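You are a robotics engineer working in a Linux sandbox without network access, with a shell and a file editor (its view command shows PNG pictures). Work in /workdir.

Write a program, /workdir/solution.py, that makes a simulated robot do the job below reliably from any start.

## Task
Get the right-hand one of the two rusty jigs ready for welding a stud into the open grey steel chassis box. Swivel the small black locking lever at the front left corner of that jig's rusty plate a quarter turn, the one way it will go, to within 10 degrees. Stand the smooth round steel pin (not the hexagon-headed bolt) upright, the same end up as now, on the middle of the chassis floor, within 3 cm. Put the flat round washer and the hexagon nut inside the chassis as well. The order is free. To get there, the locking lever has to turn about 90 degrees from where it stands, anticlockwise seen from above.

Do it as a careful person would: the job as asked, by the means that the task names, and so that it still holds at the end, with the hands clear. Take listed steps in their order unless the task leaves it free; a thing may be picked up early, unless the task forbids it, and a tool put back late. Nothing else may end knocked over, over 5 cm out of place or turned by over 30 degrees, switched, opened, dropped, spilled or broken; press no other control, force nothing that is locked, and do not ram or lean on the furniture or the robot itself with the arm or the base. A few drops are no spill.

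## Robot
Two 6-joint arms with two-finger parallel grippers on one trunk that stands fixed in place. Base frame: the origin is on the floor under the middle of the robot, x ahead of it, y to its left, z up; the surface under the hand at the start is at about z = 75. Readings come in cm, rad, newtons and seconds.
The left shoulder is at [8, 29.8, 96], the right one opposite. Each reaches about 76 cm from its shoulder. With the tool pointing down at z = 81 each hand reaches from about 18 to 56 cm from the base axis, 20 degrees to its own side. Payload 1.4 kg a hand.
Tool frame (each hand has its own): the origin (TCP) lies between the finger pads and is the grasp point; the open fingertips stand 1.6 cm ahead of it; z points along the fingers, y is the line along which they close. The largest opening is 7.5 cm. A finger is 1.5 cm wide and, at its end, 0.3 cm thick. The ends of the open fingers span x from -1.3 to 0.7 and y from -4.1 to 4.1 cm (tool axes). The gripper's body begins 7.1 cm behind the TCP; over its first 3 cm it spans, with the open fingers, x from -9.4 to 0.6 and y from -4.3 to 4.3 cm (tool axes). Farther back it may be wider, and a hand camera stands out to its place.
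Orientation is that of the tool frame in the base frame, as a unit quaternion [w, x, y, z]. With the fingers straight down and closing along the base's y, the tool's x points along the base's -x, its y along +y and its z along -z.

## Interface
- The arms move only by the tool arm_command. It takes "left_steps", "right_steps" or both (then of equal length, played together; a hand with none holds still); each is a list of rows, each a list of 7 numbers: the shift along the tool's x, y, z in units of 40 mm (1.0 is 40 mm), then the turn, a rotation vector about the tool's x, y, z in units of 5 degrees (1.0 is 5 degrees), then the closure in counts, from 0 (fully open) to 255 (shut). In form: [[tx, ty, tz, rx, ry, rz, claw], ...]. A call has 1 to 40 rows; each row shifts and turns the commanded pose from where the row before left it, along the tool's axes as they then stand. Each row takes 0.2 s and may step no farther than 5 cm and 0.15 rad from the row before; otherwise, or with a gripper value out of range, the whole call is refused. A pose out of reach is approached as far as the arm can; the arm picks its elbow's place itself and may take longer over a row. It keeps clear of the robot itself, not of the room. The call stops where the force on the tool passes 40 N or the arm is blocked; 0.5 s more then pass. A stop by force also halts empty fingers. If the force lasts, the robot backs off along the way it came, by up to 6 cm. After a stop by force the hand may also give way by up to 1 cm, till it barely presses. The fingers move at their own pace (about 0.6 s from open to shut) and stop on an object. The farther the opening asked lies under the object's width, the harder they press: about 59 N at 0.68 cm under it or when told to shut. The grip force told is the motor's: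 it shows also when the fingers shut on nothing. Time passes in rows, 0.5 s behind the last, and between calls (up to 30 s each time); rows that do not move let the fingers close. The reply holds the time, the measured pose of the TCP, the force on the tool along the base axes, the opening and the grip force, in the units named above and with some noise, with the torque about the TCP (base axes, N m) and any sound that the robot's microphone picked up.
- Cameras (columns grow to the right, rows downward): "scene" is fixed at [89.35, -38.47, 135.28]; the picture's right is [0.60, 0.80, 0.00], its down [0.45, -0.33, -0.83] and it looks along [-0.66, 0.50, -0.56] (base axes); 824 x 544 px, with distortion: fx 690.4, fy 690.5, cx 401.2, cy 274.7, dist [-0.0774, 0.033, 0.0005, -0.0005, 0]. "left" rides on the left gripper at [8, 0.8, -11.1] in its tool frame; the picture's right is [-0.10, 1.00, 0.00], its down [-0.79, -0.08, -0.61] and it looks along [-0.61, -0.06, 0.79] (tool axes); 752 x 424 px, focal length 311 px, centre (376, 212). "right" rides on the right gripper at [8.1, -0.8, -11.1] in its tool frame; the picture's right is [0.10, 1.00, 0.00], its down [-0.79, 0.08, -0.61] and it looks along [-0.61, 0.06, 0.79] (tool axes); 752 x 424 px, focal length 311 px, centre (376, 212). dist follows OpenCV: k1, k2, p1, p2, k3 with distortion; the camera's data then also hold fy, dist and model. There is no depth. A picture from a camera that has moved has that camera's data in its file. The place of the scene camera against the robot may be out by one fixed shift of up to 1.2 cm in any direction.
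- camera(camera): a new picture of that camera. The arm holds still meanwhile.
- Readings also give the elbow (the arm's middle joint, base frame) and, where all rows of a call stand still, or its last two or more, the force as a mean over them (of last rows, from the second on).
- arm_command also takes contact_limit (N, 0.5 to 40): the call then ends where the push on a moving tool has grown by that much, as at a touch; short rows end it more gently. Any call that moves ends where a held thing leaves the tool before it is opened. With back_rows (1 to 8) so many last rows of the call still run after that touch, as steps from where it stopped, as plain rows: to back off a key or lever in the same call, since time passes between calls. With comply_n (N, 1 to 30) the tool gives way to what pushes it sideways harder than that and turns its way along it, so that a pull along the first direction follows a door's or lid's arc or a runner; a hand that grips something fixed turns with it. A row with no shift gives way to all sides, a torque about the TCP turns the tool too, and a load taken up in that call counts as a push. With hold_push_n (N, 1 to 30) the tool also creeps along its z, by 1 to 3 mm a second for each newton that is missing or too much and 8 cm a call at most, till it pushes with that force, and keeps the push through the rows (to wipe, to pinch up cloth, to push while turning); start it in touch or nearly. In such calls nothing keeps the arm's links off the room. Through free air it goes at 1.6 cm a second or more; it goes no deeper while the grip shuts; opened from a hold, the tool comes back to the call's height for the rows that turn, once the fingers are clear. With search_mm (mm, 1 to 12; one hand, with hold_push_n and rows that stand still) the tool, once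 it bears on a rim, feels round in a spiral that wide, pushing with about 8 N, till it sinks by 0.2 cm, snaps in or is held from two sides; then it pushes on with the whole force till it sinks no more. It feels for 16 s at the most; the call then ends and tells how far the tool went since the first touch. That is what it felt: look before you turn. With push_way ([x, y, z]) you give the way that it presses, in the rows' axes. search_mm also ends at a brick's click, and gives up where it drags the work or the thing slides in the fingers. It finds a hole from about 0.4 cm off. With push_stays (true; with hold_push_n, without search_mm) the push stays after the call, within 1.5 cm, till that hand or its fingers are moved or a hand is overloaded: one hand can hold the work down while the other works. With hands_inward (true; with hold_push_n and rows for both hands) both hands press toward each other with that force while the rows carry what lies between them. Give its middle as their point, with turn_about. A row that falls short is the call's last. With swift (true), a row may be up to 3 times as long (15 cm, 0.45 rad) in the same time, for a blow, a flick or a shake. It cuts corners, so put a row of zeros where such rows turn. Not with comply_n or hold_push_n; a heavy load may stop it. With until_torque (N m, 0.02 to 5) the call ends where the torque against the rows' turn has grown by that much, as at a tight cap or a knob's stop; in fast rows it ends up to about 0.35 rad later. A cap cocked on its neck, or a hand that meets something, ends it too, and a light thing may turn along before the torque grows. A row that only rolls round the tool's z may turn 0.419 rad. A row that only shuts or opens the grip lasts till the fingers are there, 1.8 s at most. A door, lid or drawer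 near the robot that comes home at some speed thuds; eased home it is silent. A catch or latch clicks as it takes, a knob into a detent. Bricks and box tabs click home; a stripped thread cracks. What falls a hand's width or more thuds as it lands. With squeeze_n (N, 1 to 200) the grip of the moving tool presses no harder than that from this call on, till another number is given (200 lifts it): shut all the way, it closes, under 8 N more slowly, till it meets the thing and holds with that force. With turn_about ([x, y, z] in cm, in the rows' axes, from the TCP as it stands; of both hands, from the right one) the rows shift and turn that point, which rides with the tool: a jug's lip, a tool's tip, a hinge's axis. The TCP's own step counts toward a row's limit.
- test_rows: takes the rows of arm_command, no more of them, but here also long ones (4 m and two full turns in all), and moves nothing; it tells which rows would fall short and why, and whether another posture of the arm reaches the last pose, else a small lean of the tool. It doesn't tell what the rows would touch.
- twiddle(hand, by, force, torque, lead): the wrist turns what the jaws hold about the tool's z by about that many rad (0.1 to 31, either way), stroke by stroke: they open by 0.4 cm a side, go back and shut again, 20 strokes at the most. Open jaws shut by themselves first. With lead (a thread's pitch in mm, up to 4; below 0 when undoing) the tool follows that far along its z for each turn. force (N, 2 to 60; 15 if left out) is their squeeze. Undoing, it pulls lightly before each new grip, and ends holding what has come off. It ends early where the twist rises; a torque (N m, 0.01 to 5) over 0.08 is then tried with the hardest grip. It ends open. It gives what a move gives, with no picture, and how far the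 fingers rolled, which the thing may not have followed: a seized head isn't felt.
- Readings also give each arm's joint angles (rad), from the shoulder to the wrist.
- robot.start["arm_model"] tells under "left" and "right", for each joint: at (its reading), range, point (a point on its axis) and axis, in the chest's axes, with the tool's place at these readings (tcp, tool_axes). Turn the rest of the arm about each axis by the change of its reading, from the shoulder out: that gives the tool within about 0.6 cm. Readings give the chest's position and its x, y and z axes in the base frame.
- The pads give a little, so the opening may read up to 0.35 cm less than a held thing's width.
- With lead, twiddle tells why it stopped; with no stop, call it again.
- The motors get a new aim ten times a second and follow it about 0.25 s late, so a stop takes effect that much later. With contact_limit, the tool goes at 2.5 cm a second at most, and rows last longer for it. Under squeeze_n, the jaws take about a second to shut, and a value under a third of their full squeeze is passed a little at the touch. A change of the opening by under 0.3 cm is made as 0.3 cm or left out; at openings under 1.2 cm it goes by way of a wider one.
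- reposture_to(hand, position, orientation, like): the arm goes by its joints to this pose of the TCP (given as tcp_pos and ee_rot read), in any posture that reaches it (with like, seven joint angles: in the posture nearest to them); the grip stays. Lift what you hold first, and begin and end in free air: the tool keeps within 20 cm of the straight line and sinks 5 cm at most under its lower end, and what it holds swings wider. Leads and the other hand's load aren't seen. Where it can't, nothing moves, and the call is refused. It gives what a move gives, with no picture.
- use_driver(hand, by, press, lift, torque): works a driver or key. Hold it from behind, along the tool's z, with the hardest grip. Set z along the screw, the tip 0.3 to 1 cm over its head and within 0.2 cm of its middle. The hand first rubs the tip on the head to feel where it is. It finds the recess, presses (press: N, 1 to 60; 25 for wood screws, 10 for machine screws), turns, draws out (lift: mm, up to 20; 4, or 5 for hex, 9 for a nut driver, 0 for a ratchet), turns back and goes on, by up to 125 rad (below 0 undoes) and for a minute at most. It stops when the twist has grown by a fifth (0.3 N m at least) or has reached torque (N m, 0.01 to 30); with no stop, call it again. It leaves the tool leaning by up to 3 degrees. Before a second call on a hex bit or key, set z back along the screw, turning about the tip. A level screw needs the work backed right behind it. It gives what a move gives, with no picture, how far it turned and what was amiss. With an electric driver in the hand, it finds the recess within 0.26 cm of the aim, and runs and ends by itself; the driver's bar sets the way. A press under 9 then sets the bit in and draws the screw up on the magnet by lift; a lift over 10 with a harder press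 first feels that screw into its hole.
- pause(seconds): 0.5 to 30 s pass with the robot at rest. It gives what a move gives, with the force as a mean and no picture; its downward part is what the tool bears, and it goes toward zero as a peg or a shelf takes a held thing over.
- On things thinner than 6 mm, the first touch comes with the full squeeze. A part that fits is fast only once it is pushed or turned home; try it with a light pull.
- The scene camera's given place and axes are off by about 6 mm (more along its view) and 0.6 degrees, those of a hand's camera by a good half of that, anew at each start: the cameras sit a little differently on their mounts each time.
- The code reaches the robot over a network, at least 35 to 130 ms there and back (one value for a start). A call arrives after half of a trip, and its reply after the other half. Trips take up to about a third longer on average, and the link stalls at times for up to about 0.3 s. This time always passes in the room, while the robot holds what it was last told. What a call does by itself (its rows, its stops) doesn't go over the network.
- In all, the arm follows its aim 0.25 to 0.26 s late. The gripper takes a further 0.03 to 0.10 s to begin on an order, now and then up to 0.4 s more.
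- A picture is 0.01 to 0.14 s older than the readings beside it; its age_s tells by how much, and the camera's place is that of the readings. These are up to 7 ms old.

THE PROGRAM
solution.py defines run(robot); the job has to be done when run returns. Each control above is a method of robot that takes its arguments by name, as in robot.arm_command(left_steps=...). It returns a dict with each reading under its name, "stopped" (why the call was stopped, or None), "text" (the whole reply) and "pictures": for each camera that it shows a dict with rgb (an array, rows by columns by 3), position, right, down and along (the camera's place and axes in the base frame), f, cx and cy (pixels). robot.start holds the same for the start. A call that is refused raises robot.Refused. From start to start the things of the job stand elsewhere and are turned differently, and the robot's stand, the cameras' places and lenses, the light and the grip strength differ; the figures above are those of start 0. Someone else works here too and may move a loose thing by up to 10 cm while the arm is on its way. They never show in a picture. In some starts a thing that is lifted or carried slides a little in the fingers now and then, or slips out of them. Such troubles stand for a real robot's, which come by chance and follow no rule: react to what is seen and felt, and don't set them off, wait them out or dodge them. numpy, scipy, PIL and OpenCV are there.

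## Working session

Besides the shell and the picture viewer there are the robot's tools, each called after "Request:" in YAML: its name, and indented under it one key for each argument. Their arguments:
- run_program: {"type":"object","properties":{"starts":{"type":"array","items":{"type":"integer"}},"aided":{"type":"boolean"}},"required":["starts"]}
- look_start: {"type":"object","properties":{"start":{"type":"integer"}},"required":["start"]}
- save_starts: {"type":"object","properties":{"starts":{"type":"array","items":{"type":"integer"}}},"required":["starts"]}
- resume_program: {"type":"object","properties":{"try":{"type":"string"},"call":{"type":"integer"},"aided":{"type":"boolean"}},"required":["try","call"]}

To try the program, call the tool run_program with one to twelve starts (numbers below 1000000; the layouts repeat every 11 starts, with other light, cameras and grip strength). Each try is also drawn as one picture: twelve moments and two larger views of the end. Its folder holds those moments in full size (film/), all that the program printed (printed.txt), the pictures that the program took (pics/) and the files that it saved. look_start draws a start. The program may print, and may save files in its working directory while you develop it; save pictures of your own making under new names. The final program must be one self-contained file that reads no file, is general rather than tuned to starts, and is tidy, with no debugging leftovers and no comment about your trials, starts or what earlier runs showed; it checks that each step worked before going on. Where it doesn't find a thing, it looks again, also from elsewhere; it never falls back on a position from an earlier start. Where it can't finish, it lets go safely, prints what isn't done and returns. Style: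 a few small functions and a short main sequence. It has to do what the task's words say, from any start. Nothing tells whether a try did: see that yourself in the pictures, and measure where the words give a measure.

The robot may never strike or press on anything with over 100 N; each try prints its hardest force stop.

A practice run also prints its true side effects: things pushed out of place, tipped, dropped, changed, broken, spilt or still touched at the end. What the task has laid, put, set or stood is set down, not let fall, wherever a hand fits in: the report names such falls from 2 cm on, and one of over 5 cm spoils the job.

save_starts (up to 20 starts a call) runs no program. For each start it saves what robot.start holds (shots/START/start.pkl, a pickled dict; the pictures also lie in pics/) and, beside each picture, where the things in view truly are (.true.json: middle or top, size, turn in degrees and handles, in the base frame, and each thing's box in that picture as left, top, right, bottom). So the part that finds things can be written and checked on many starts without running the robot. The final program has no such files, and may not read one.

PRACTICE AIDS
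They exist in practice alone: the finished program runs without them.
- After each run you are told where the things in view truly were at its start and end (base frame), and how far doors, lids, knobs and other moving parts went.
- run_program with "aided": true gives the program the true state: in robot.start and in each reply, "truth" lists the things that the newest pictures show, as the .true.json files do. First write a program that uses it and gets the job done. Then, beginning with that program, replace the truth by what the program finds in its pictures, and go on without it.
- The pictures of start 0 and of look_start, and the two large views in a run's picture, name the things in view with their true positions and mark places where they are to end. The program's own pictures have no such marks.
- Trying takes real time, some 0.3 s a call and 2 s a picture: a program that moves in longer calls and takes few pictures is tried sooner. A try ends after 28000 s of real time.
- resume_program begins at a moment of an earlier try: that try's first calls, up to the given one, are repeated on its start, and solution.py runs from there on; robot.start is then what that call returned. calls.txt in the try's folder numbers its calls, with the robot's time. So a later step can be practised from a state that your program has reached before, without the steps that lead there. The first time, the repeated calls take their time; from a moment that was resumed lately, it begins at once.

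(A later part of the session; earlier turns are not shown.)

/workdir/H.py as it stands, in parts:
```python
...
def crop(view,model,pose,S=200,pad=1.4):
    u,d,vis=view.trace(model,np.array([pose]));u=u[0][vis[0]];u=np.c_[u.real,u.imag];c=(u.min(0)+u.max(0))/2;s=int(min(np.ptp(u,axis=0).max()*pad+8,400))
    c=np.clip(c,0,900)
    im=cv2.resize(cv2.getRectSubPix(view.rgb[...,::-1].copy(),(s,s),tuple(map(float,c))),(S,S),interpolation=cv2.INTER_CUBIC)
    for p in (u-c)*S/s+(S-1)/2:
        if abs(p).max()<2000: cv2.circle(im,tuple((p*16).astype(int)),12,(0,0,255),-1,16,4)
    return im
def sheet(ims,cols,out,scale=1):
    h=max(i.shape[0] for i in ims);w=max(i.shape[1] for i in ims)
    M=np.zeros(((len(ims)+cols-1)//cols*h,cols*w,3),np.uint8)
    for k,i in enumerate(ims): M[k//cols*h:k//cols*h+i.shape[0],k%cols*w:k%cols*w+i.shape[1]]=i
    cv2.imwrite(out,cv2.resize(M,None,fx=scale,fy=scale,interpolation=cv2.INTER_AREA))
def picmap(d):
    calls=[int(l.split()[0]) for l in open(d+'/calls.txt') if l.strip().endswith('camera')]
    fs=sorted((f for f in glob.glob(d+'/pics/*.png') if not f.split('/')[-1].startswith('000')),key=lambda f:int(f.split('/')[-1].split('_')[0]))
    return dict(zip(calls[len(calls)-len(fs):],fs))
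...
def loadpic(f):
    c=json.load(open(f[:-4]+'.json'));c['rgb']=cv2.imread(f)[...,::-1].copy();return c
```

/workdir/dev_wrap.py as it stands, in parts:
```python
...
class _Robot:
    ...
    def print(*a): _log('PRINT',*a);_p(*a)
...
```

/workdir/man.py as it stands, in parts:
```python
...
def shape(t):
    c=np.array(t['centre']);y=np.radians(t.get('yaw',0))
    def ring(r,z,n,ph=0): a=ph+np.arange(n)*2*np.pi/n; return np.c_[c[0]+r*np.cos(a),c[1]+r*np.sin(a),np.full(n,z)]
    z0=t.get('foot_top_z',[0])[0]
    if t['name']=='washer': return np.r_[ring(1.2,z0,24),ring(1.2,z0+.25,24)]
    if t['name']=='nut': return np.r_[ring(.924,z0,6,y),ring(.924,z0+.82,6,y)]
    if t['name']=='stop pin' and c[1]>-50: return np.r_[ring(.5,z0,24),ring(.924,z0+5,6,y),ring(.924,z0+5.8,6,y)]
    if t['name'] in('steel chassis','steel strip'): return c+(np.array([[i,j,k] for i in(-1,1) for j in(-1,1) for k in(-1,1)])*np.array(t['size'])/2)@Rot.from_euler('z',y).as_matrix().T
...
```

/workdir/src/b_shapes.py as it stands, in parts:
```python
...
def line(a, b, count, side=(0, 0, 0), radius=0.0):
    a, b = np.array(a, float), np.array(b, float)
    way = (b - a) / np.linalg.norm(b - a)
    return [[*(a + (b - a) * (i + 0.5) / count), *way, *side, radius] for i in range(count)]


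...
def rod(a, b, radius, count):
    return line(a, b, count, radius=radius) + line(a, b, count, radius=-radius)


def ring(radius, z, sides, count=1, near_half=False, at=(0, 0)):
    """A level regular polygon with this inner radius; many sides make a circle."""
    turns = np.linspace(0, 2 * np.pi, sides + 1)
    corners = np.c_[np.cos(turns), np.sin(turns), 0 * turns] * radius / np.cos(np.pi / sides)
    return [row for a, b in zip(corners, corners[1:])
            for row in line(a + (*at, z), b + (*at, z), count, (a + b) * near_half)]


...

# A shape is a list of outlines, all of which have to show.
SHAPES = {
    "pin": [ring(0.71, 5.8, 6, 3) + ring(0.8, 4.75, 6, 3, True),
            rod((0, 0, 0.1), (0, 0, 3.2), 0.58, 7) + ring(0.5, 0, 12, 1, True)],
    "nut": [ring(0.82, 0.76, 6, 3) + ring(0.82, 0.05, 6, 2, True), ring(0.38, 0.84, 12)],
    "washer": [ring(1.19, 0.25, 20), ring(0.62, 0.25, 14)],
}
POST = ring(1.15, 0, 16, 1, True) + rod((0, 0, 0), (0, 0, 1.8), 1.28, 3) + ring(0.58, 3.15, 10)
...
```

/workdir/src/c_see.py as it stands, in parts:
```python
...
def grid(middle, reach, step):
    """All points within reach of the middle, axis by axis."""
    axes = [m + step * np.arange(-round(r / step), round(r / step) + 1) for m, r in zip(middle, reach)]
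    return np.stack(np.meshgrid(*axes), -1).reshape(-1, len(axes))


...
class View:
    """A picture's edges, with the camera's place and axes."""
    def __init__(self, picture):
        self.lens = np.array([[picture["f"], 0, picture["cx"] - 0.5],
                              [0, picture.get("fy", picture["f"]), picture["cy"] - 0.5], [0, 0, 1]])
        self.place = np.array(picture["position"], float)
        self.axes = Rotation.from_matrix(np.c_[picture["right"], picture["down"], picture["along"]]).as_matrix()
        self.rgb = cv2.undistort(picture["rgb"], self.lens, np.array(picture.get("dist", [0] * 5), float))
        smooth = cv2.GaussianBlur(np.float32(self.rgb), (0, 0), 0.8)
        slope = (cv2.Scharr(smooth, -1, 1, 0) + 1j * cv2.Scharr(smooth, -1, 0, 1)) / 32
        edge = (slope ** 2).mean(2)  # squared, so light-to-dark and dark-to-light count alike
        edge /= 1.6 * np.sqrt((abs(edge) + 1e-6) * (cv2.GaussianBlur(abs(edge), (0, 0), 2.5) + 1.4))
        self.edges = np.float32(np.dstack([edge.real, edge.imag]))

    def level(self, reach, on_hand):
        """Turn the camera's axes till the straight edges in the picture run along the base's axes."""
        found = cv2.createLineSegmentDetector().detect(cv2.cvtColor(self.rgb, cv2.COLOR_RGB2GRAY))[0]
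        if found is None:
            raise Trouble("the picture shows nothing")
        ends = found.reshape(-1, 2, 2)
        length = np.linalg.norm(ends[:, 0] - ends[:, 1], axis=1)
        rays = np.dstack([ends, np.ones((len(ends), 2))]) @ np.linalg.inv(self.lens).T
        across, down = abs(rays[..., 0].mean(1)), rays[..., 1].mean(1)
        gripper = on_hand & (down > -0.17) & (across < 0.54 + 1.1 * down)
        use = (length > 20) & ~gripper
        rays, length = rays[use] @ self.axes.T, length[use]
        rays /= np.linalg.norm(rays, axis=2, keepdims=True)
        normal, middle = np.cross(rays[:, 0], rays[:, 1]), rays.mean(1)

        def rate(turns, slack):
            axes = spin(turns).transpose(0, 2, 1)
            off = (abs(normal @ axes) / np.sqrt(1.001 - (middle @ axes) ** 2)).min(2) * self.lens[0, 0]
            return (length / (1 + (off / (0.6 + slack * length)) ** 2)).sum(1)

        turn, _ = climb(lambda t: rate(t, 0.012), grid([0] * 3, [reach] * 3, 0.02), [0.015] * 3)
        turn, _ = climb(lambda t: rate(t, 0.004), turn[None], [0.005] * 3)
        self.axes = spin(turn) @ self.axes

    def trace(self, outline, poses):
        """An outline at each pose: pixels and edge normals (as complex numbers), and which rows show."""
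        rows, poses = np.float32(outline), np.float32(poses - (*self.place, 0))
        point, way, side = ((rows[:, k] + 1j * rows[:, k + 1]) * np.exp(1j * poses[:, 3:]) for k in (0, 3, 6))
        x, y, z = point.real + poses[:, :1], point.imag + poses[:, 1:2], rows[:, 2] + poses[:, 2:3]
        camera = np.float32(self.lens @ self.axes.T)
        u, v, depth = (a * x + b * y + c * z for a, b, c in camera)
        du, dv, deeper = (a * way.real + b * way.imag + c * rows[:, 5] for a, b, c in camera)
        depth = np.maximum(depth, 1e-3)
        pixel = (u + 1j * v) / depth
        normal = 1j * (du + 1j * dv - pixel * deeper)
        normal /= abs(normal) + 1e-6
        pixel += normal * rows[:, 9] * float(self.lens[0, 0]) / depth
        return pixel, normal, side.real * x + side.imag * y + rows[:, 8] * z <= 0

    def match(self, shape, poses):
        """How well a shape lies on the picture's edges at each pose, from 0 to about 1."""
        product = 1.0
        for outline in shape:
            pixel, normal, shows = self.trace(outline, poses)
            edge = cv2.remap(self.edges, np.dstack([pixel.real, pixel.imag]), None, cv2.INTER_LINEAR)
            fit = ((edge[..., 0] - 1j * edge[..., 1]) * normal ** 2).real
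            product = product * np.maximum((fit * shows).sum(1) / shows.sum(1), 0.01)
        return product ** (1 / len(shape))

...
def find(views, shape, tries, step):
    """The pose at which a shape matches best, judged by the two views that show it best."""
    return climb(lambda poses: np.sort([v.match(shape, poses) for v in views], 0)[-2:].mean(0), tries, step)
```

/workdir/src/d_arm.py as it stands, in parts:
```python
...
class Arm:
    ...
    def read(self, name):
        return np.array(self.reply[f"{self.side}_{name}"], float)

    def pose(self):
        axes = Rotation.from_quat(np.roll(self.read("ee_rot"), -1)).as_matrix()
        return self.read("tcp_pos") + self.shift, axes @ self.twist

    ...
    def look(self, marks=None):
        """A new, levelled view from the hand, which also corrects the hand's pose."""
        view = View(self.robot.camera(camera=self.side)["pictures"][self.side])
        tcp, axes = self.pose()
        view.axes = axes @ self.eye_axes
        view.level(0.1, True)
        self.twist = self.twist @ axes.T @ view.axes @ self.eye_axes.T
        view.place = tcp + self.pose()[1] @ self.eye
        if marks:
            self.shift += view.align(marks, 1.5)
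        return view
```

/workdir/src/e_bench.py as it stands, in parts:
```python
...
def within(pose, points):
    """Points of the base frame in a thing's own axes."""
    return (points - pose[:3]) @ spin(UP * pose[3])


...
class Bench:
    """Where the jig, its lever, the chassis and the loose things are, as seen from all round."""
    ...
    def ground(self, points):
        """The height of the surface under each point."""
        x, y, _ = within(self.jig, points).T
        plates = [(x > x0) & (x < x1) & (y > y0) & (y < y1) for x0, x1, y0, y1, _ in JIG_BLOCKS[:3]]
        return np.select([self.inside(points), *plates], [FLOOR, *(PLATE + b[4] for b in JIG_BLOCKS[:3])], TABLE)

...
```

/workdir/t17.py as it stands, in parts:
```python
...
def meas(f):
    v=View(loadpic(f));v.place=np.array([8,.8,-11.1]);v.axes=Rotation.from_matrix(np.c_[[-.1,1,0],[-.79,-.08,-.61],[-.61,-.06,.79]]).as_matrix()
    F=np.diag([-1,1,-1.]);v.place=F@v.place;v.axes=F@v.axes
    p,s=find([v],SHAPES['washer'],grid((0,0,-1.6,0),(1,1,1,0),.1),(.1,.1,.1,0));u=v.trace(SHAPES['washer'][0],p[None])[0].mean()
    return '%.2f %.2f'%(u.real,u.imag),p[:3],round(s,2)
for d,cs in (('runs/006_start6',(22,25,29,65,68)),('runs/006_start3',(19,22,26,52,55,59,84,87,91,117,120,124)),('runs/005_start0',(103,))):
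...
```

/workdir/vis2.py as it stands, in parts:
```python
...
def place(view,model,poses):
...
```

View /workdir/v/m.png

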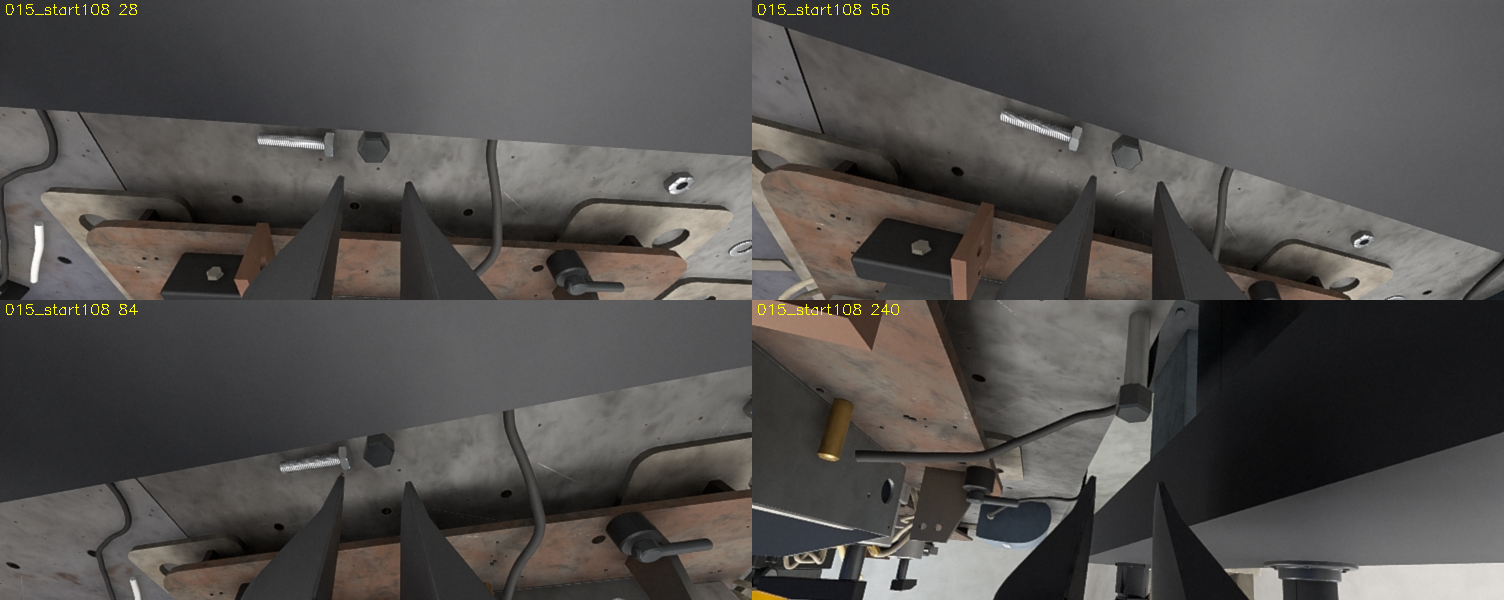

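```bash
cd /workdir && python3 - <<'E'
def sub(f,a,b):
    s=open(f).read();assert s.count(a)==1,(f,a,s.count(a));open(f,'w').write(s.replace(a,b))
f='src/b_shapes.py'
sub(f,'''    "nut": [ring(0.82, 0.76, 6, 3) + ring(0.82, 0.05, 6, 2, True), ring(0.38, 0.84, 12)],
    "washer": [ring(1.19, 0.25, 20), ring(0.62, 0.25, 14)],
''','''    "nut": [ring(0.845, 0.76, 6, 3) + ring(0.845, 0.05, 6, 2, True), ring(0.39, 0.84, 12)],
    "washer": [ring(1.19, 0.25, 20), ring(0.62, 0.25, 14)],
    "fallen pin": lying(1.85),
    "bolt": lying(2.1),
''')
sub(f,'''# A shape is a list''','''def lying(neck):
    """A shank that lies along x, with its head from neck on."""
    return [rod((-2.7, 0, 0.56), (neck - 0.2, 0, 0.76), 0.5, 8) + line((-2.9, -0.3, 0.6), (-2.9, 0.3, 0.6), 4),
            rod((neck, 0, 0.8), (2.8, 0, 0.8), 0.86, 3) + line((2.95, -0.6, 0.9), (2.95, 0.6, 0.9), 3)
            + line((neck, -0.7, 0.9), (neck, 0.7, 0.9), 3)]


# A shape is a list''')
f='src/c_see.py'
sub(f,'''        rays, length = rays[use] @ self.axes.T, length[use]
''','''        self.segments = rays[use]
        rays, length = rays[use] @ self.axes.T, length[use]
''')
sub(f,'''    def trace(self''','''    def sticks(self, height):
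        """Poses along the picture's finger-long straight edges, both ways, were they at this height."""
        rays = self.segments @ self.axes.T
        rays = rays[(rays[..., 2] < -0.1).all(1)]
        a, b = (self.place + rays * (height - self.place[2]) / rays[..., 2:]).transpose(1, 0, 2)
        poses = np.c_[(a + b) / 2, np.arctan2(*(b - a).T[1::-1])][abs(np.linalg.norm(b - a, axis=1) - 4) < 2]
        return np.r_[poses, poses + (0, 0, 0, np.pi)]

    def trace(self''')
f='src/d_arm.py'
sub(f,'''        self.twist = self.twist @ axes.T @ view.axes @ self.eye_axes.T
''','''        self.twist = Rotation.from_matrix(self.twist @ axes.T @ view.axes @ self.eye_axes.T).as_matrix()
''')
E
cat >> H.py <<'E'
def surveys(d,limit=99):
    V,J=pickle.load(open(d+'/finds.pkl','rb'));M=picmap(d);k=0
    for n,name,_,r,vs in V:
        if name=='CHASSIS': ch=r[0]
        if name=='HANDLE' and len(vs)>1:
            views=[]
            for c,pl,ax in vs:
                v=View(loadpic(M[c]));v.axes=ax;v.level(0.0,'scene' not in M[c]);v.place,v.axes=pl,ax;views.append(v)
            b=Bench.__new__(Bench);b.jig=r[0]*(1,1,1,0);b.chassis=ch;b.lever=r[0]
            yield n,b,views
            k+=1
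            if k>=limit: return
E
cat > t19.py <<'E'
from H import *
ims=[]
for d,lim in (('015_start107',3),('015_start109',3),('015_start100',1),('015_start108',1),('015_start101',1),('015_start106',1)):
  for n,b,views in surveys('runs/'+d,lim):
    t0=time.time()
    tries=np.concatenate([v.sticks(h+.6) for v in views for h in (TABLE,PLATE)])
    tries=tries[(abs(within(b.jig,tries[:,:3])[:,:2]-(8,-3))<(19,42)).all(1)]
    tries=np.repeat(tries,30,0);tries[:,:2]+=np.random.default_rng(0).normal(0,.5,(len(tries),2));tries[:,2]=b.ground(tries[:,:3])
    print(d,n,len(tries))
    for k in range(3):
        p,m=find(views,SHAPES['fallen pin'],tries,(.2,.2,.1,.05))
        pb,mb=find(views,SHAPES['bolt'],p[None],(.2,.2,.1,.05))
        ms=np.array([v.match(SHAPES['fallen pin'],p[None])[0] for v in views]);o=[]
        for i in np.argsort(-ms)[:3]:
            v=views[i];g=np.float32(v.rgb).mean(2)
            def S(rows): u=v.trace(rows,p[None])[0];return cv2.remap(g,np.dstack([u.real,u.imag]),None,1)[0]
            cap=np.array([S(line((2.2,y,.8+abs(y)*0),(2.7,y,.8),4)) for y in (-.5,-.25,0,.25,.5)]);sh=np.array([S(line((-2.2,y,.6),(1.2,y,.72),40)) for y in (-.2,0,.2)])
            o.append('m%.2f cap %3.0f/%3.0f sh %3.0f rough %4.1f'%(ms[i],cap.mean(),cap.max(),sh.mean(),abs(np.diff(sh)).mean()))
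            if len(o)==1 and len(ims)<24: ims.append(crop(v,sum(SHAPES['fallen pin'],[]),p))
        print('  ',p,'%.2f %.2f'%(m,mb),*o,sep=' | ')
sheet(ims,6,'v/a.png')
E
python3 t19.py
```

```text
015_start107 23 34320
   | [33.19 39.38 75.23  0.62] | 0.47 0.45 | m0.54 cap 120/124 sh 109 rough  1.5 | m0.39 cap 115/122 sh 107 rough  1.9 | m0.24 cap  99/103 sh  93 rough  1.7
   | [33.19 39.38 75.23  0.62] | 0.47 0.45 | m0.54 cap 120/124 sh 109 rough  1.5 | m0.39 cap 115/122 sh 107 rough  1.9 | m0.24 cap  99/103 sh  93 rough  1.7
   | [33.19 39.38 75.23  0.62] | 0.47 0.45 | m0.54 cap 120/124 sh 109 rough  1.5 | m0.39 cap 115/122 sh 107 rough  1.9 | m0.24 cap  99/103 sh  93 rough  1.7
015_start107 61 36300
   | [37.14 45.24 74.91  3.07] | 0.47 0.45 | m0.54 cap  43/ 57 sh  41 rough  0.5 | m0.39 cap  46/ 49 sh  41 rough  0.6 | m0.12 cap  41/ 44 sh  40 rough  1.9
   | [37.14 45.24 74.91  3.07] | 0.47 0.45 | m0.54 cap  43/ 57 sh  41 rough  0.5 | m0.39 cap  46/ 49 sh  41 rough  0.6 | m0.12 cap  41/ 44 sh  40 rough  1.9
   | [37.14 45.24 74.91  3.07] | 0.47 0.45 | m0.54 cap  43/ 57 sh  41 rough  0.5 | m0.39 cap  46/ 49 sh  41 rough  0.6 | m0.12 cap  41/ 44 sh  40 rough  1.9
015_start107 84 35400
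   | [32.79 39.16 75.22  0.6 ] | 0.46 0.45 | m0.54 cap 110/118 sh 102 rough  1.7 | m0.38 cap 113/117 sh 105 rough  1.7 | m0.28 cap 100/104 sh  94 rough  1.8
   | [32.79 39.16 75.22  0.6 ] | 0.46 0.45 | m0.54 cap 110/118 sh 102 rough  1.7 | m0.38 cap 113/117 sh 105 rough  1.7 | m0.28 cap 100/104 sh  94 rough  1.8
   | [32.79 39.16 75.22  0.6 ] | 0.46 0.45 | m0.54 cap 110/118 sh 102 rough  1.7 | m0.38 cap 113/117 sh 105 rough  1.7 | m0.28 cap 100/104 sh  94 rough  1.8
015_start109 23 34980
   | [31.09 19.06 79.86  3.26] | 0.47 0.47 | m0.55 cap 214/220 sh 210 rough  1.2 | m0.39 cap 185/189 sh 181 rough  1.5 | m0.12 cap 195/202 sh 188 rough  1.7
   | [31.09 19.06 79.86  3.26] | 0.47 0.47 | m0.55 cap 214/220 sh 210 rough  1.2 | m0.39 cap 185/189 sh 181 rough  1.5 | m0.12 cap 195/202 sh 188 rough  1.7
   | [31.09 19.06 79.86  3.26] | 0.47 0.47 | m0.55 cap 214/220 sh 210 rough  1.2 | m0.39 cap 185/189 sh 181 rough  1.5 | m0.12 cap 195/202 sh 188 rough  1.7
015_start109 61 37440
   | [31.4  18.56 79.83  3.3 ] | 0.47 0.46 | m0.48 cap 215/221 sh 210 rough  1.3 | m0.46 cap 180/184 sh 177 rough  1.6 | m0.10 cap 161/167 sh 164 rough  5.1
   | [31.4  18.56 79.83  3.3 ] | 0.47 0.46 | m0.48 cap 215/221 sh 210 rough  1.3 | m0.46 cap 180/184 sh 177 rough  1.6 | m0.10 cap 161/167 sh 164 rough  5.1
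   | [31.4  18.56 79.83  3.3 ] | 0.47 0.46 | m0.48 cap 215/221 sh 210 rough  1.3 | m0.46 cap 180/184 sh 177 rough  1.6 | m0.10 cap 161/167 sh 164 rough  5.1
015_start109 84 36480
   | [28.76 35.01 74.92  0.46] | 0.48 0.47 | m0.51 cap 129/133 sh 113 rough  1.2 | m0.46 cap 118/127 sh 106 rough  1.5 | m0.19 cap 108/118 sh  95 rough  1.4
   | [28.76 35.01 74.92  0.46] | 0.48 0.47 | m0.51 cap 129/133 sh 113 rough  1.2 | m0.46 cap 118/127 sh 106 rough  1.5 | m0.19 cap 108/118 sh  95 rough  1.4
   | [28.76 35.01 74.92  0.46] | 0.48 0.47 | m0.51 cap 129/133 sh 113 rough  1.2 | m0.46 cap 118/127 sh 106 rough  1.5 | m0.19 cap 108/118 sh  95 rough  1.4
015_start100 23 24780
   | [57.25  1.49 79.96 -1.49] | 0.40 0.40 | m0.42 cap  68/ 72 sh  62 rough  0.9 | m0.39 cap  66/ 68 sh  60 rough  0.3 | m0.26 cap  65/ 67 sh  59 rough  0.5
   | [57.25  1.49 79.96 -1.49] | 0.40 0.40 | m0.42 cap  68/ 72 sh  62 rough  0.9 | m0.39 cap  66/ 68 sh  60 rough  0.3 | m0.26 cap  65/ 67 sh  59 rough  0.5
   | [57.25  1.49 79.96 -1.49] | 0.40 0.40 | m0.42 cap  68/ 72 sh  62 rough  0.9 | m0.39 cap  66/ 68 sh  60 rough  0.3 | m0.26 cap  65/ 67 sh  59 rough  0.5
015_start108 23 31800
   | [22.43 28.61 74.79  3.63] | 0.45 0.46 | m0.46 cap  48/ 77 sh  44 rough  1.2 | m0.45 cap  48/ 77 sh  56 rough  0.9 | m0.27 cap  91/135 sh  98 rough  1.9
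   | [22.43 28.61 74.79  3.63] | 0.45 0.46 | m0.46 cap  48/ 77 sh  44 rough  1.2 | m0.45 cap  48/ 77 sh  56 rough  0.9 | m0.27 cap  91/135 sh  98 rough  1.9
   | [22.43 28.61 74.79  3.63] | 0.45 0.46 | m0.46 cap  48/ 77 sh  44 rough  1.2 | m0.45 cap  48/ 77 sh  56 rough  0.9 | m0.27 cap  91/135 sh  98 rough  1.9
015_start101 23 26760
   | [50.79 41.8  75.21  1.37] | 0.49 0.49 | m0.50 cap  57/ 66 sh  73 rough  0.7 | m0.49 cap  66/ 80 sh  86 rough  0.9 | m0.40 cap  65/ 76 sh  82 rough  1.1
   | [50.79 41.8  75.21  1.37] | 0.49 0.49 | m0.50 cap  57/ 66 sh  73 rough  0.7 | m0.49 cap  66/ 80 sh  86 rough  0.9 | m0.40 cap  65/ 76 sh  82 rough  1.1
   | [50.79 41.8  75.21  1.37] | 0.49 0.49 | m0.50 cap  57/ 66 sh  73 rough  0.7 | m0.49 cap  66/ 80 sh  86 rough  0.9 | m0.40 cap  65/ 76 sh  82 rough  1.1
015_start106 23 25200
   | [32.66 12.64 75.62  4.73] | 0.46 0.48 | m0.48 cap 131/156 sh 158 rough  1.7 | m0.45 cap 126/157 sh 152 rough  1.8 | m0.25 cap  95/130 sh 132 rough  1.4
   | [32.66 12.64 75.62  4.73] | 0.46 0.48 | m0.48 cap 131/156 sh 158 rough  1.7 | m0.45 cap 126/157 sh 152 rough  1.8 | m0.25 cap  95/130 sh 132 rough  1.4
   | [32.66 12.64 75.62  4.73] | 0.46 0.48 | m0.48 cap 131/156 sh 158 rough  1.7 | m0.45 cap 126/157 sh 152 rough  1.8 | m0.25 cap  95/130 sh 132 rough  1.4
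```

View /workdir/v/a.png

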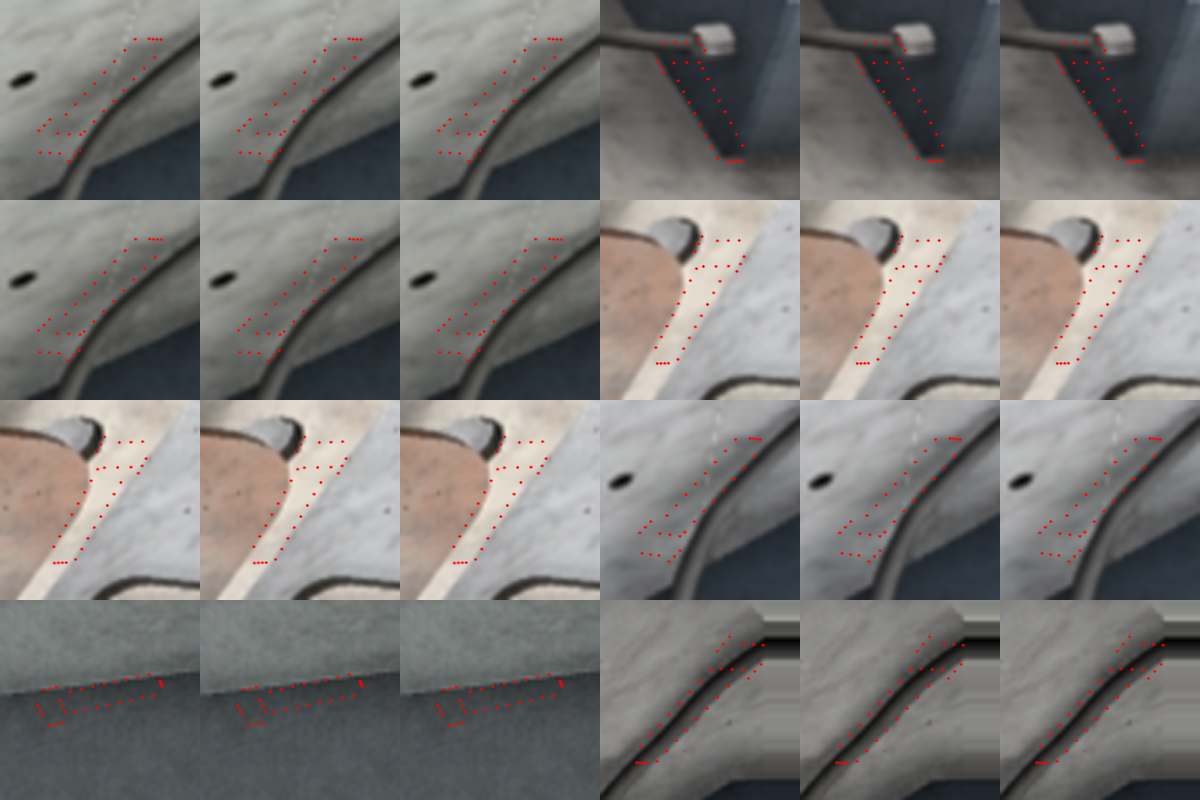

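```bash
cd /workdir && cat > t20.py <<'E'
from H import *
ims=[]
for d,p,q in (('015_start107',(-3,7.1,-4.45,-0.2),(-6.8,-15.2,-5,1.57)),('015_start109',(-2.8,-2.3,-5,0.6),(-6.8,-13.9,-5,1.57))):
  for n,b,views in list(surveys('runs/'+d,2))[1:]:
   for p in (p,q):
    p,m=find(views,SHAPES['fallen pin'],grid(b.jig+p,(.3,.3,.3,.3),.1),(.05,.05,.05,.03));print(p-b.jig,m)
    for v in views:
        print([v.match([o],p[None])[0].round(2) for o in SHAPES['fallen pin']],end='');ims.append(crop(v,sum(SHAPES['fallen pin'],[]),p))
sheet(ims,7,'v/a.png')
E
python3 t20.py | sed 's/np.float..//g'
```

```text
[-3.13  7.13 -4.12 -0.19] 0.4944231368044881
[(0.57), (0.37)][(0.35), (0.01)][(0.69), (0.41)][(0.54), (0.15)][(0.01), (0.01)][(0.01), (0.01)][(0.39), (0.01)][ -7.23 -14.89  -5.17   1.78] 0.36902963279111145
[(0.23), (0.03)][(0.21), (0.01)][(0.38), (0.36)][(0.56), (0.24)][(0.32), (0.12)][(0.01), (0.01)][(0.01), (0.01)][-2.95 -2.11 -4.72  0.57] 0.43531466884798375
[(0.45), (0.38)][(0.38), (0.55)][(0.34), (0.21)][(0.36), (0.12)][(0.28), (0.08)][(0.01), (0.01)][(0.29), (0.13)][ -6.52 -13.69  -5.37   1.63] 0.3698761620484524
[(0.15), (0.08)][(0.35), (0.45)][(0.34), (0.35)][(0.39), (0.04)][(0.33), (0.01)][(0.01), (0.01)][(0.01), (0.01)]
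```

View /workdir/v/a.png

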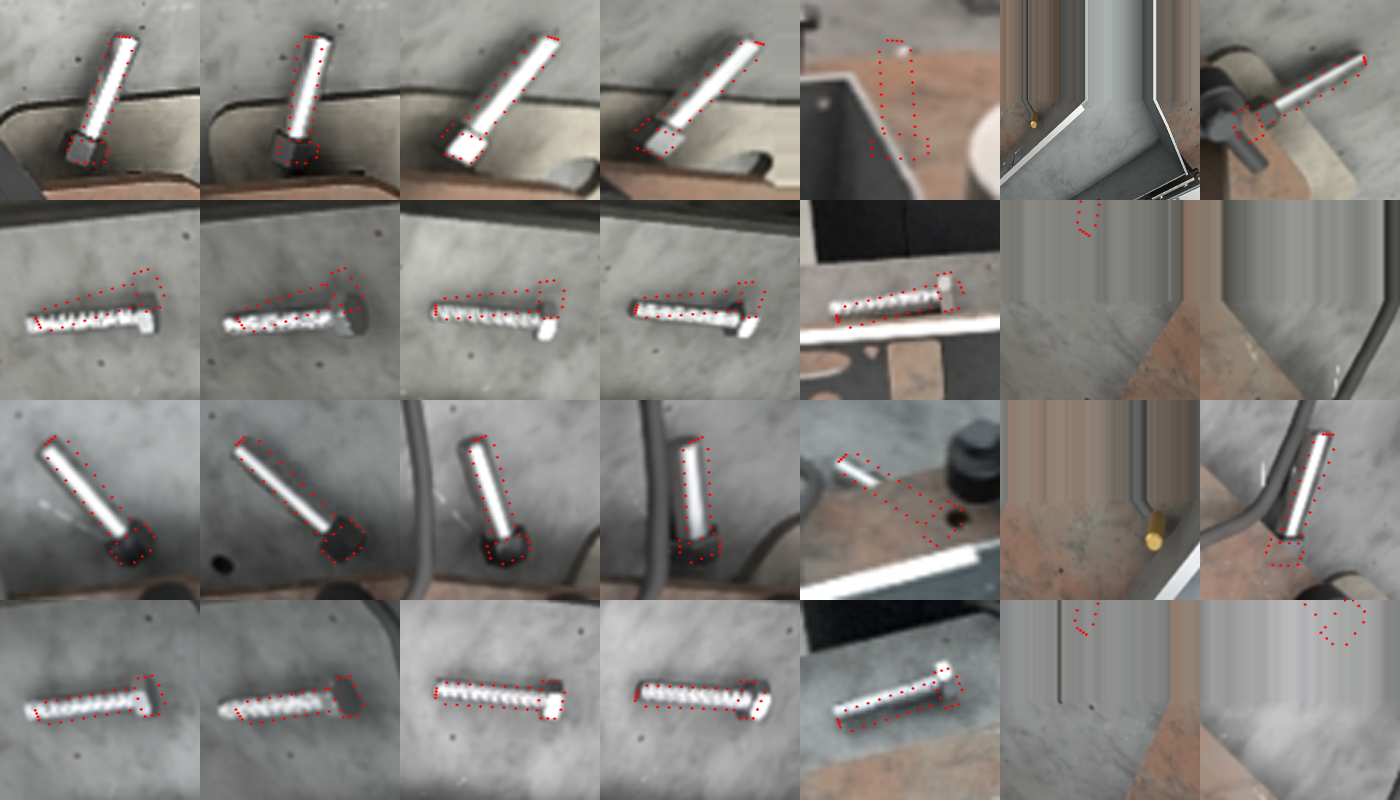

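```bash
cd /workdir && python3 - <<'E'
def sub(f,a,b):
    s=open(f).read();assert s.count(a)==1,(f,a,s.count(a));open(f,'w').write(s.replace(a,b))
f='src/b_shapes.py'
s=open(f).read();a=s.index('def lying(');b=s.index('# A shape is a list')
s=s[:a]+'''def lying(view, poses):
    """How well a picture shows a lying pin or bolt: a bright streak with a dark head at one end."""
    streak, left, right = (view.shade(line(*SHANK, 16, radius=r), poses) for r in (0, 0.6, -0.6))
    head, no_head = (view.shade(rod((x, 0, 0.8), (x + 1, 0, 0.8), 0.5, 3), poses) for x in (1.85, -4.2))
    beyond = view.shade(line((-7.1, 0, 0.5), (7.3, 0, 1), 2), poses)
    streak, flank = (np.reshape(shades, (-1, 4, 4)).mean(2) for shades in (streak, np.maximum(left, right)))
    stands_out = np.sort(np.c_[streak - flank, streak.mean(1)[:, None] - beyond])[:, :2].mean(1)
    return 2.5 * stands_out * (1 + np.tanh(3 * (no_head - head).mean(1)))


def thread(view, pose):
    """How rough a lying shank looks along its length."""
    return abs(np.diff([view.shade(line(*SHANK, 30, radius=r), pose[None]) for r in (-0.25, 0, 0.25)], 2)).mean()


SHANK = (-2.85, 0, 0.6), (1.8, 0, 0.8)
'''+s[b:]
s=s.replace('lying(1.85)','lying').replace('lying(2.1)','lying').replace('all of which have to show.','all of which have to show, or a function that rates poses.')
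open(f,'w').write(s)
f='src/c_see.py'
sub(f,'''        product = 1.0
''','''        if callable(shape):
            return shape(self, poses)
        product = 1.0
''')
sub(f,'''    def match(self''','''    def shade(self, outline, poses):
        pixel = self.trace(outline, poses)[0]
        return cv2.remap(self.grey, np.dstack([pixel.real, pixel.imag]), None, cv2.INTER_LINEAR, borderValue=1)

    def match(self''')
sub(f,'''        smooth = cv2''','''        self.grey = np.float32(self.rgb).min(2) / 255
        smooth = cv2''')
E
cat > t19.py <<'E'
from H import *
ims=[]
for d,lim in (('015_start107',4),('015_start109',4),('015_start100',1),('015_start108',1),('015_start101',1),('015_start106',1),*((f'008_start{i}',1) for i in (0,1,2,3,4,6,7,8,9,10))):
  for n,b,views in surveys('runs/'+d,lim):
    t0=time.time()
    tries=np.concatenate([v.sticks(h+.6) for v in views for h in (TABLE,PLATE)])
    tries=tries[(abs(within(b.jig,tries[:,:3])[:,:2]-(6,-3))<(17,35)).all(1)]
    tries=np.repeat(tries,40,0);tries[:,:2]+=np.random.default_rng(0).normal(0,.5,(len(tries),2));tries[:,2]=b.ground(tries[:,:3])
    print(d,n,len(tries),end='')
    for k in range(3):
        p,m=find(views,lying,tries,(.2,.2,.1,.05))
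        tries=tries[np.linalg.norm(tries[:,:2]-p[:2],axis=1)>2.5]
        ms=np.array([v.match(lying,p[None])[0] for v in views]);o=[thread(views[i],p)*100 for i in np.argsort(-ms)[:3]]
        if len(ims)<36: ims.append(crop(views[ms.argmax()],line(*SHANK,5)+ring(.8,.8,6,at=(2.4,0)),p,150))
        print(' |',(p-b.jig).round(1),'%.2f'%m,np.round(o,1),end='')
    print()
sheet(ims,9,'v/a.png')
E
python3 t19.py
```

```text
015_start107 23 34080 | [ 20.8 -34.6  -0.    1.5] 1.37 [1.5 0.2 0.2] | [ -6.7 -15.3  -4.7   1.6] 1.34 [14.2 21.  11.1] | [  0.2 -29.7  -0.   -1.4] 1.10 [1.5 0.  3.3]
015_start107 61 36160 | [-2.9  7.3 -4.7  6. ] 2.17 [3.7 2.5 3.5] | [ -6.5 -15.2  -5.2   1.6] 1.32 [17.7 21.9 10.4] | [ 20.6 -33.9  -0.2   1.5] 1.39 [1.4 1.5 0.5]
015_start107 84 36960 | [-3.2  7.2 -3.9  6. ] 2.09 [5.1 5.1 0. ] | [ -6.7 -15.2  -4.7   1.6] 1.31 [13.3 21.7  9.9] | [  0.3 -29.6   0.1  -1.4] 1.11 [1.4 0.  3.1]
015_start107 107 34480 | [-2.9  7.1 -4.8 -0.3] 2.23 [3.2 3.4 0. ] | [ -6.7 -15.3  -4.7   1.6] 1.40 [18.1 13.2 18.6] | [ 20.9 -34.5   0.2   1.5] 1.38 [1.7 1.3 0.5]
015_start109 23 36080 | [ -6.8 -13.6  -4.5   1.6] 1.35 [10.2 10.9 13.1] | [22.5  3.3  0.  -1.5] 0.89 [3.3 0.2 0.3] | [10.4  6.8 -0.1  4.6] 0.78 [2.9 1.4 0. ]
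015_start109 61 37680 | [-2.6 -2.  -4.7  0.6] 2.19 [4.5 2.9 1.8] | [ -6.7 -13.8  -5.    1.6] 1.30 [10.1  9.7 10.7] | [ 3.5 -3.1 -0.1  1.4] 0.73 [2.  0.  0.7]
015_start109 84 36400 | [-2.7 -2.2 -4.9  0.6] 2.16 [1.9 5.1 3.4] | [ -6.7 -13.5  -4.7   1.5] 1.29 [10.6  8.9 14.8] | [22.4  3.4 -0.2 -1.5] 0.87 [3.7 0.6 0.5]
015_start109 107 34240 | [-2.7 -2.2 -4.8  0.6] 2.09 [4.1 3.  3.9] | [ -6.7 -13.9  -4.9   1.6] 1.26 [ 9.2  9.8 15.2] | [ 3.6 -3.7  0.   1.4] 0.72 [2.  0.  0.9]
015_start100 23 24160 | [ -6.8 -26.5  -4.7   1.6] 1.30 [25.1 27.2 13.4] | [23.2  3.7  0.  -1.6] 0.87 [2.2 0.3 0.3] | [ 14.5 -35.5  -0.   -1.7] 0.88 [2.5 2.3 0.6]
015_start108 23 30800 | [ -6.7 -21.6  -5.    1.6] 1.14 [12.3 14.3  3.7] | [ 13.2 -25.3   0.1   1.8] 0.92 [1.4 1.1 0.8] | [ 4.  -4.1  0.2  1.5] 0.77 [2.1 0.  0.9]
015_start101 23 28240 | [ -6.7 -28.1  -5.    4.7] 1.17 [21.4 16.7  4.4] | [  1.6 -30.9   0.1   4.9] 1.02 [1.8 0.  2.1] | [ -2.4 -32.3  -4.1   4.9] 1.00 [1.6 0.  0.6]
015_start106 23 23600 | [ -6.8 -20.7  -4.8   1.6] 1.19 [11.3 19.3 20.9] | [ 22.6 -33.2   0.    1.5] 1.09 [2.1 0.7 2. ] | [19.1  8.3 -0.3  2.5] 0.84 [4.1 0.  3.7]
008_start0 23 27360 | [ -6.6 -18.7  -5.    1.6] 1.21 [10.7 15.7 18.5] | [  1.5 -26.3   0.    4.9] 1.14 [2.4 0.  1.8] | [1.6 0.9 0.2 1.7] 0.92 [4.1 0.  2.3]
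008_start1 23 24320 | [ -6.7 -27.5  -4.8  -1.6] 1.22 [ 3.5 28.1  4.7] | [  3.6 -27.8  -0.    4.9] 0.98 [3.1 0.  0.5] | [ 3.5 -0.2  0.1  1.7] 0.77 [6.1 0.  2.1]
008_start2 23 24800 | [ -6.8 -27.9  -4.6   1.6] 1.15 [ 3.   3.6 25.4] | [23.1 -1.9 -0.2  4.8] 1.02 [4.8 0.4 0.3] | [  4.2 -32.    0.1  -1.7] 0.68 [3.7 0.  3. ]
008_start3 23 25280 | [ -6.7 -19.1  -4.9   1.6] 1.18 [10.3  7.7 10.4] | [ 23.  -29.7  -0.    1.4] 0.98 [1.6 3.3 0.5] | [  2.7 -27.2  -0.    4.9] 0.92 [1.7 0.  1.1]
008_start4 23 26960 | [ -6.6 -22.   -5.1   1.6] 1.02 [ 4.5 25.2  3.8] | [ 9.   7.1  0.  -1.5] 0.78 [5.4 0.  0.3] | [ 14.4 -35.7   0.2   1.8] 0.86 [0.8 0.8 0.4]
008_start6 23 28640 | [ -6.6 -11.2  -5.1   1.5] 1.32 [23.  24.8 32.4] | [ 23.2 -34.5   0.2   1.6] 1.08 [1.4 0.7 0.6] | [ 3.2 -4.9  0.1  1.5] 0.79 [1.  0.  1.4]
008_start7 23 24400 | [ -6.8 -20.3  -4.7   1.6] 1.10 [3.9 4.  2.7] | [11.3 11.8 -4.1 -2.7] 0.61 [2.  0.  0.6] | [ 5.  12.9 -4.5 -0.1] 0.52 [4.5 0.  0.6]
008_start8 23 26800 | [ -6.7 -15.1  -4.9   1.5] 1.20 [25.1  5.6  7.3] | [  3.5 -25.9  -0.    4.9] 0.80 [4.1 0.  1.2] | [ 6.9 -0.3 -0.   2.9] 0.73 [6.  0.  1.1]
008_start9 23 36880 | [ -6.7 -21.7  -5.1   1.6] 1.21 [ 9.3 26.1 29.5] | [ 23.5 -34.6  -0.2   1.5] 1.03 [2.1 0.5 0.5] | [ 13.1 -26.    0.3   1.7] 0.94 [1.5 1.3 1.6]
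008_start10 23 30720 | [ -6.7 -14.   -5.    1.5] 1.32 [12.1 13.4 37. ] | [ 23.6 -33.1   0.4   1.6] 1.05 [3.4 0.4 1.6] | [ 3.5 -3.6  0.2  1.5] 0.73 [3.1 0.  1.7]
```

View /workdir/v/a.png

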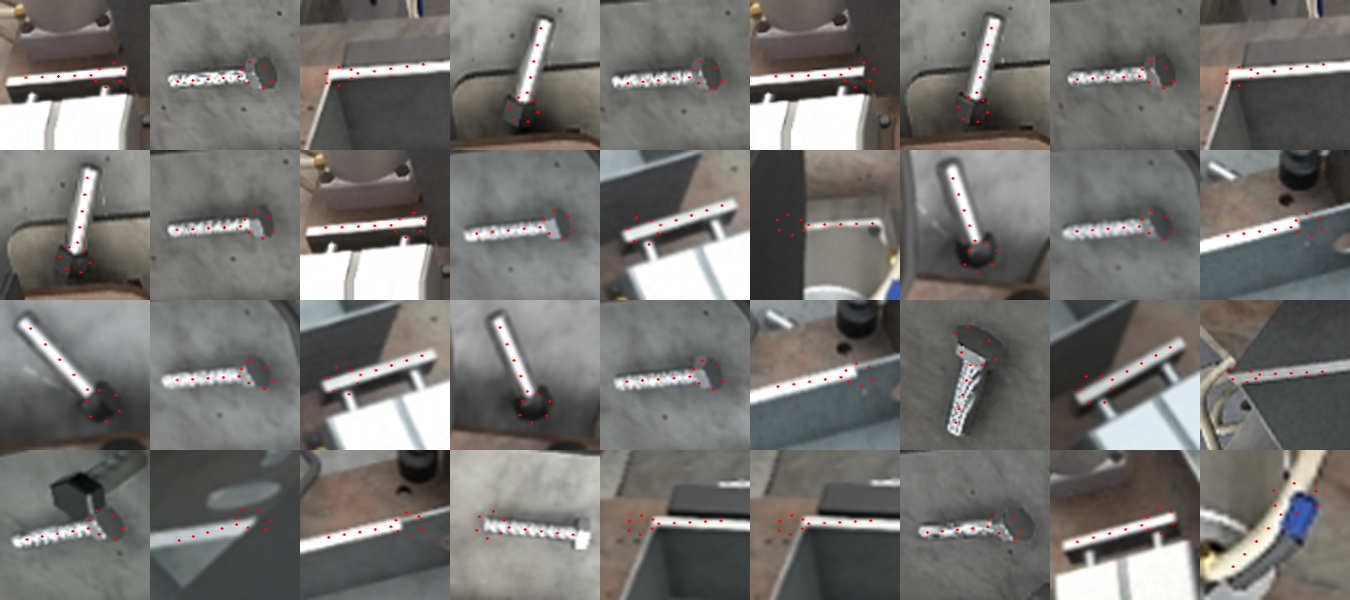

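```bash
cd /workdir && cat > t21.py <<'E'
from H import *
n,b,views=next(surveys('runs/015_start108',1))
ims=[]
for vi,z in ((1,75.9),(1,80),(3,75.5)):
    v=views[vi];S=12;y0=0 if vi==1 else -55
    Y,X=np.meshgrid(np.arange(y0,y0+38,1/S),np.arange(-14,26,1/S))
    P=(np.dstack([X+b.jig[0],Y+b.jig[1],0*X+z])-v.place)@v.axes@v.lens.T
    im=cv2.remap(v.rgb[...,::-1].copy(),np.float32(P[...,:2]/P[...,2:]),None,2)
    for g in range(-10,26,5): cv2.line(im,(0,(g+14)*S),(999,(g+14)*S),(0,255,255));cv2.putText(im,str(g),(0,(g+14)*S),0,.4,(0,0,255))
    for g in range(0,38,5): cv2.line(im,(g*S,0),(g*S,999),(0,255,255));cv2.putText(im,str(g+y0),(g*S,10),0,.4,(0,0,255))
    ims.append(im)
sheet(ims,3,'v/a.png')
E
python3 t21.py
```

```text
(no output)
```

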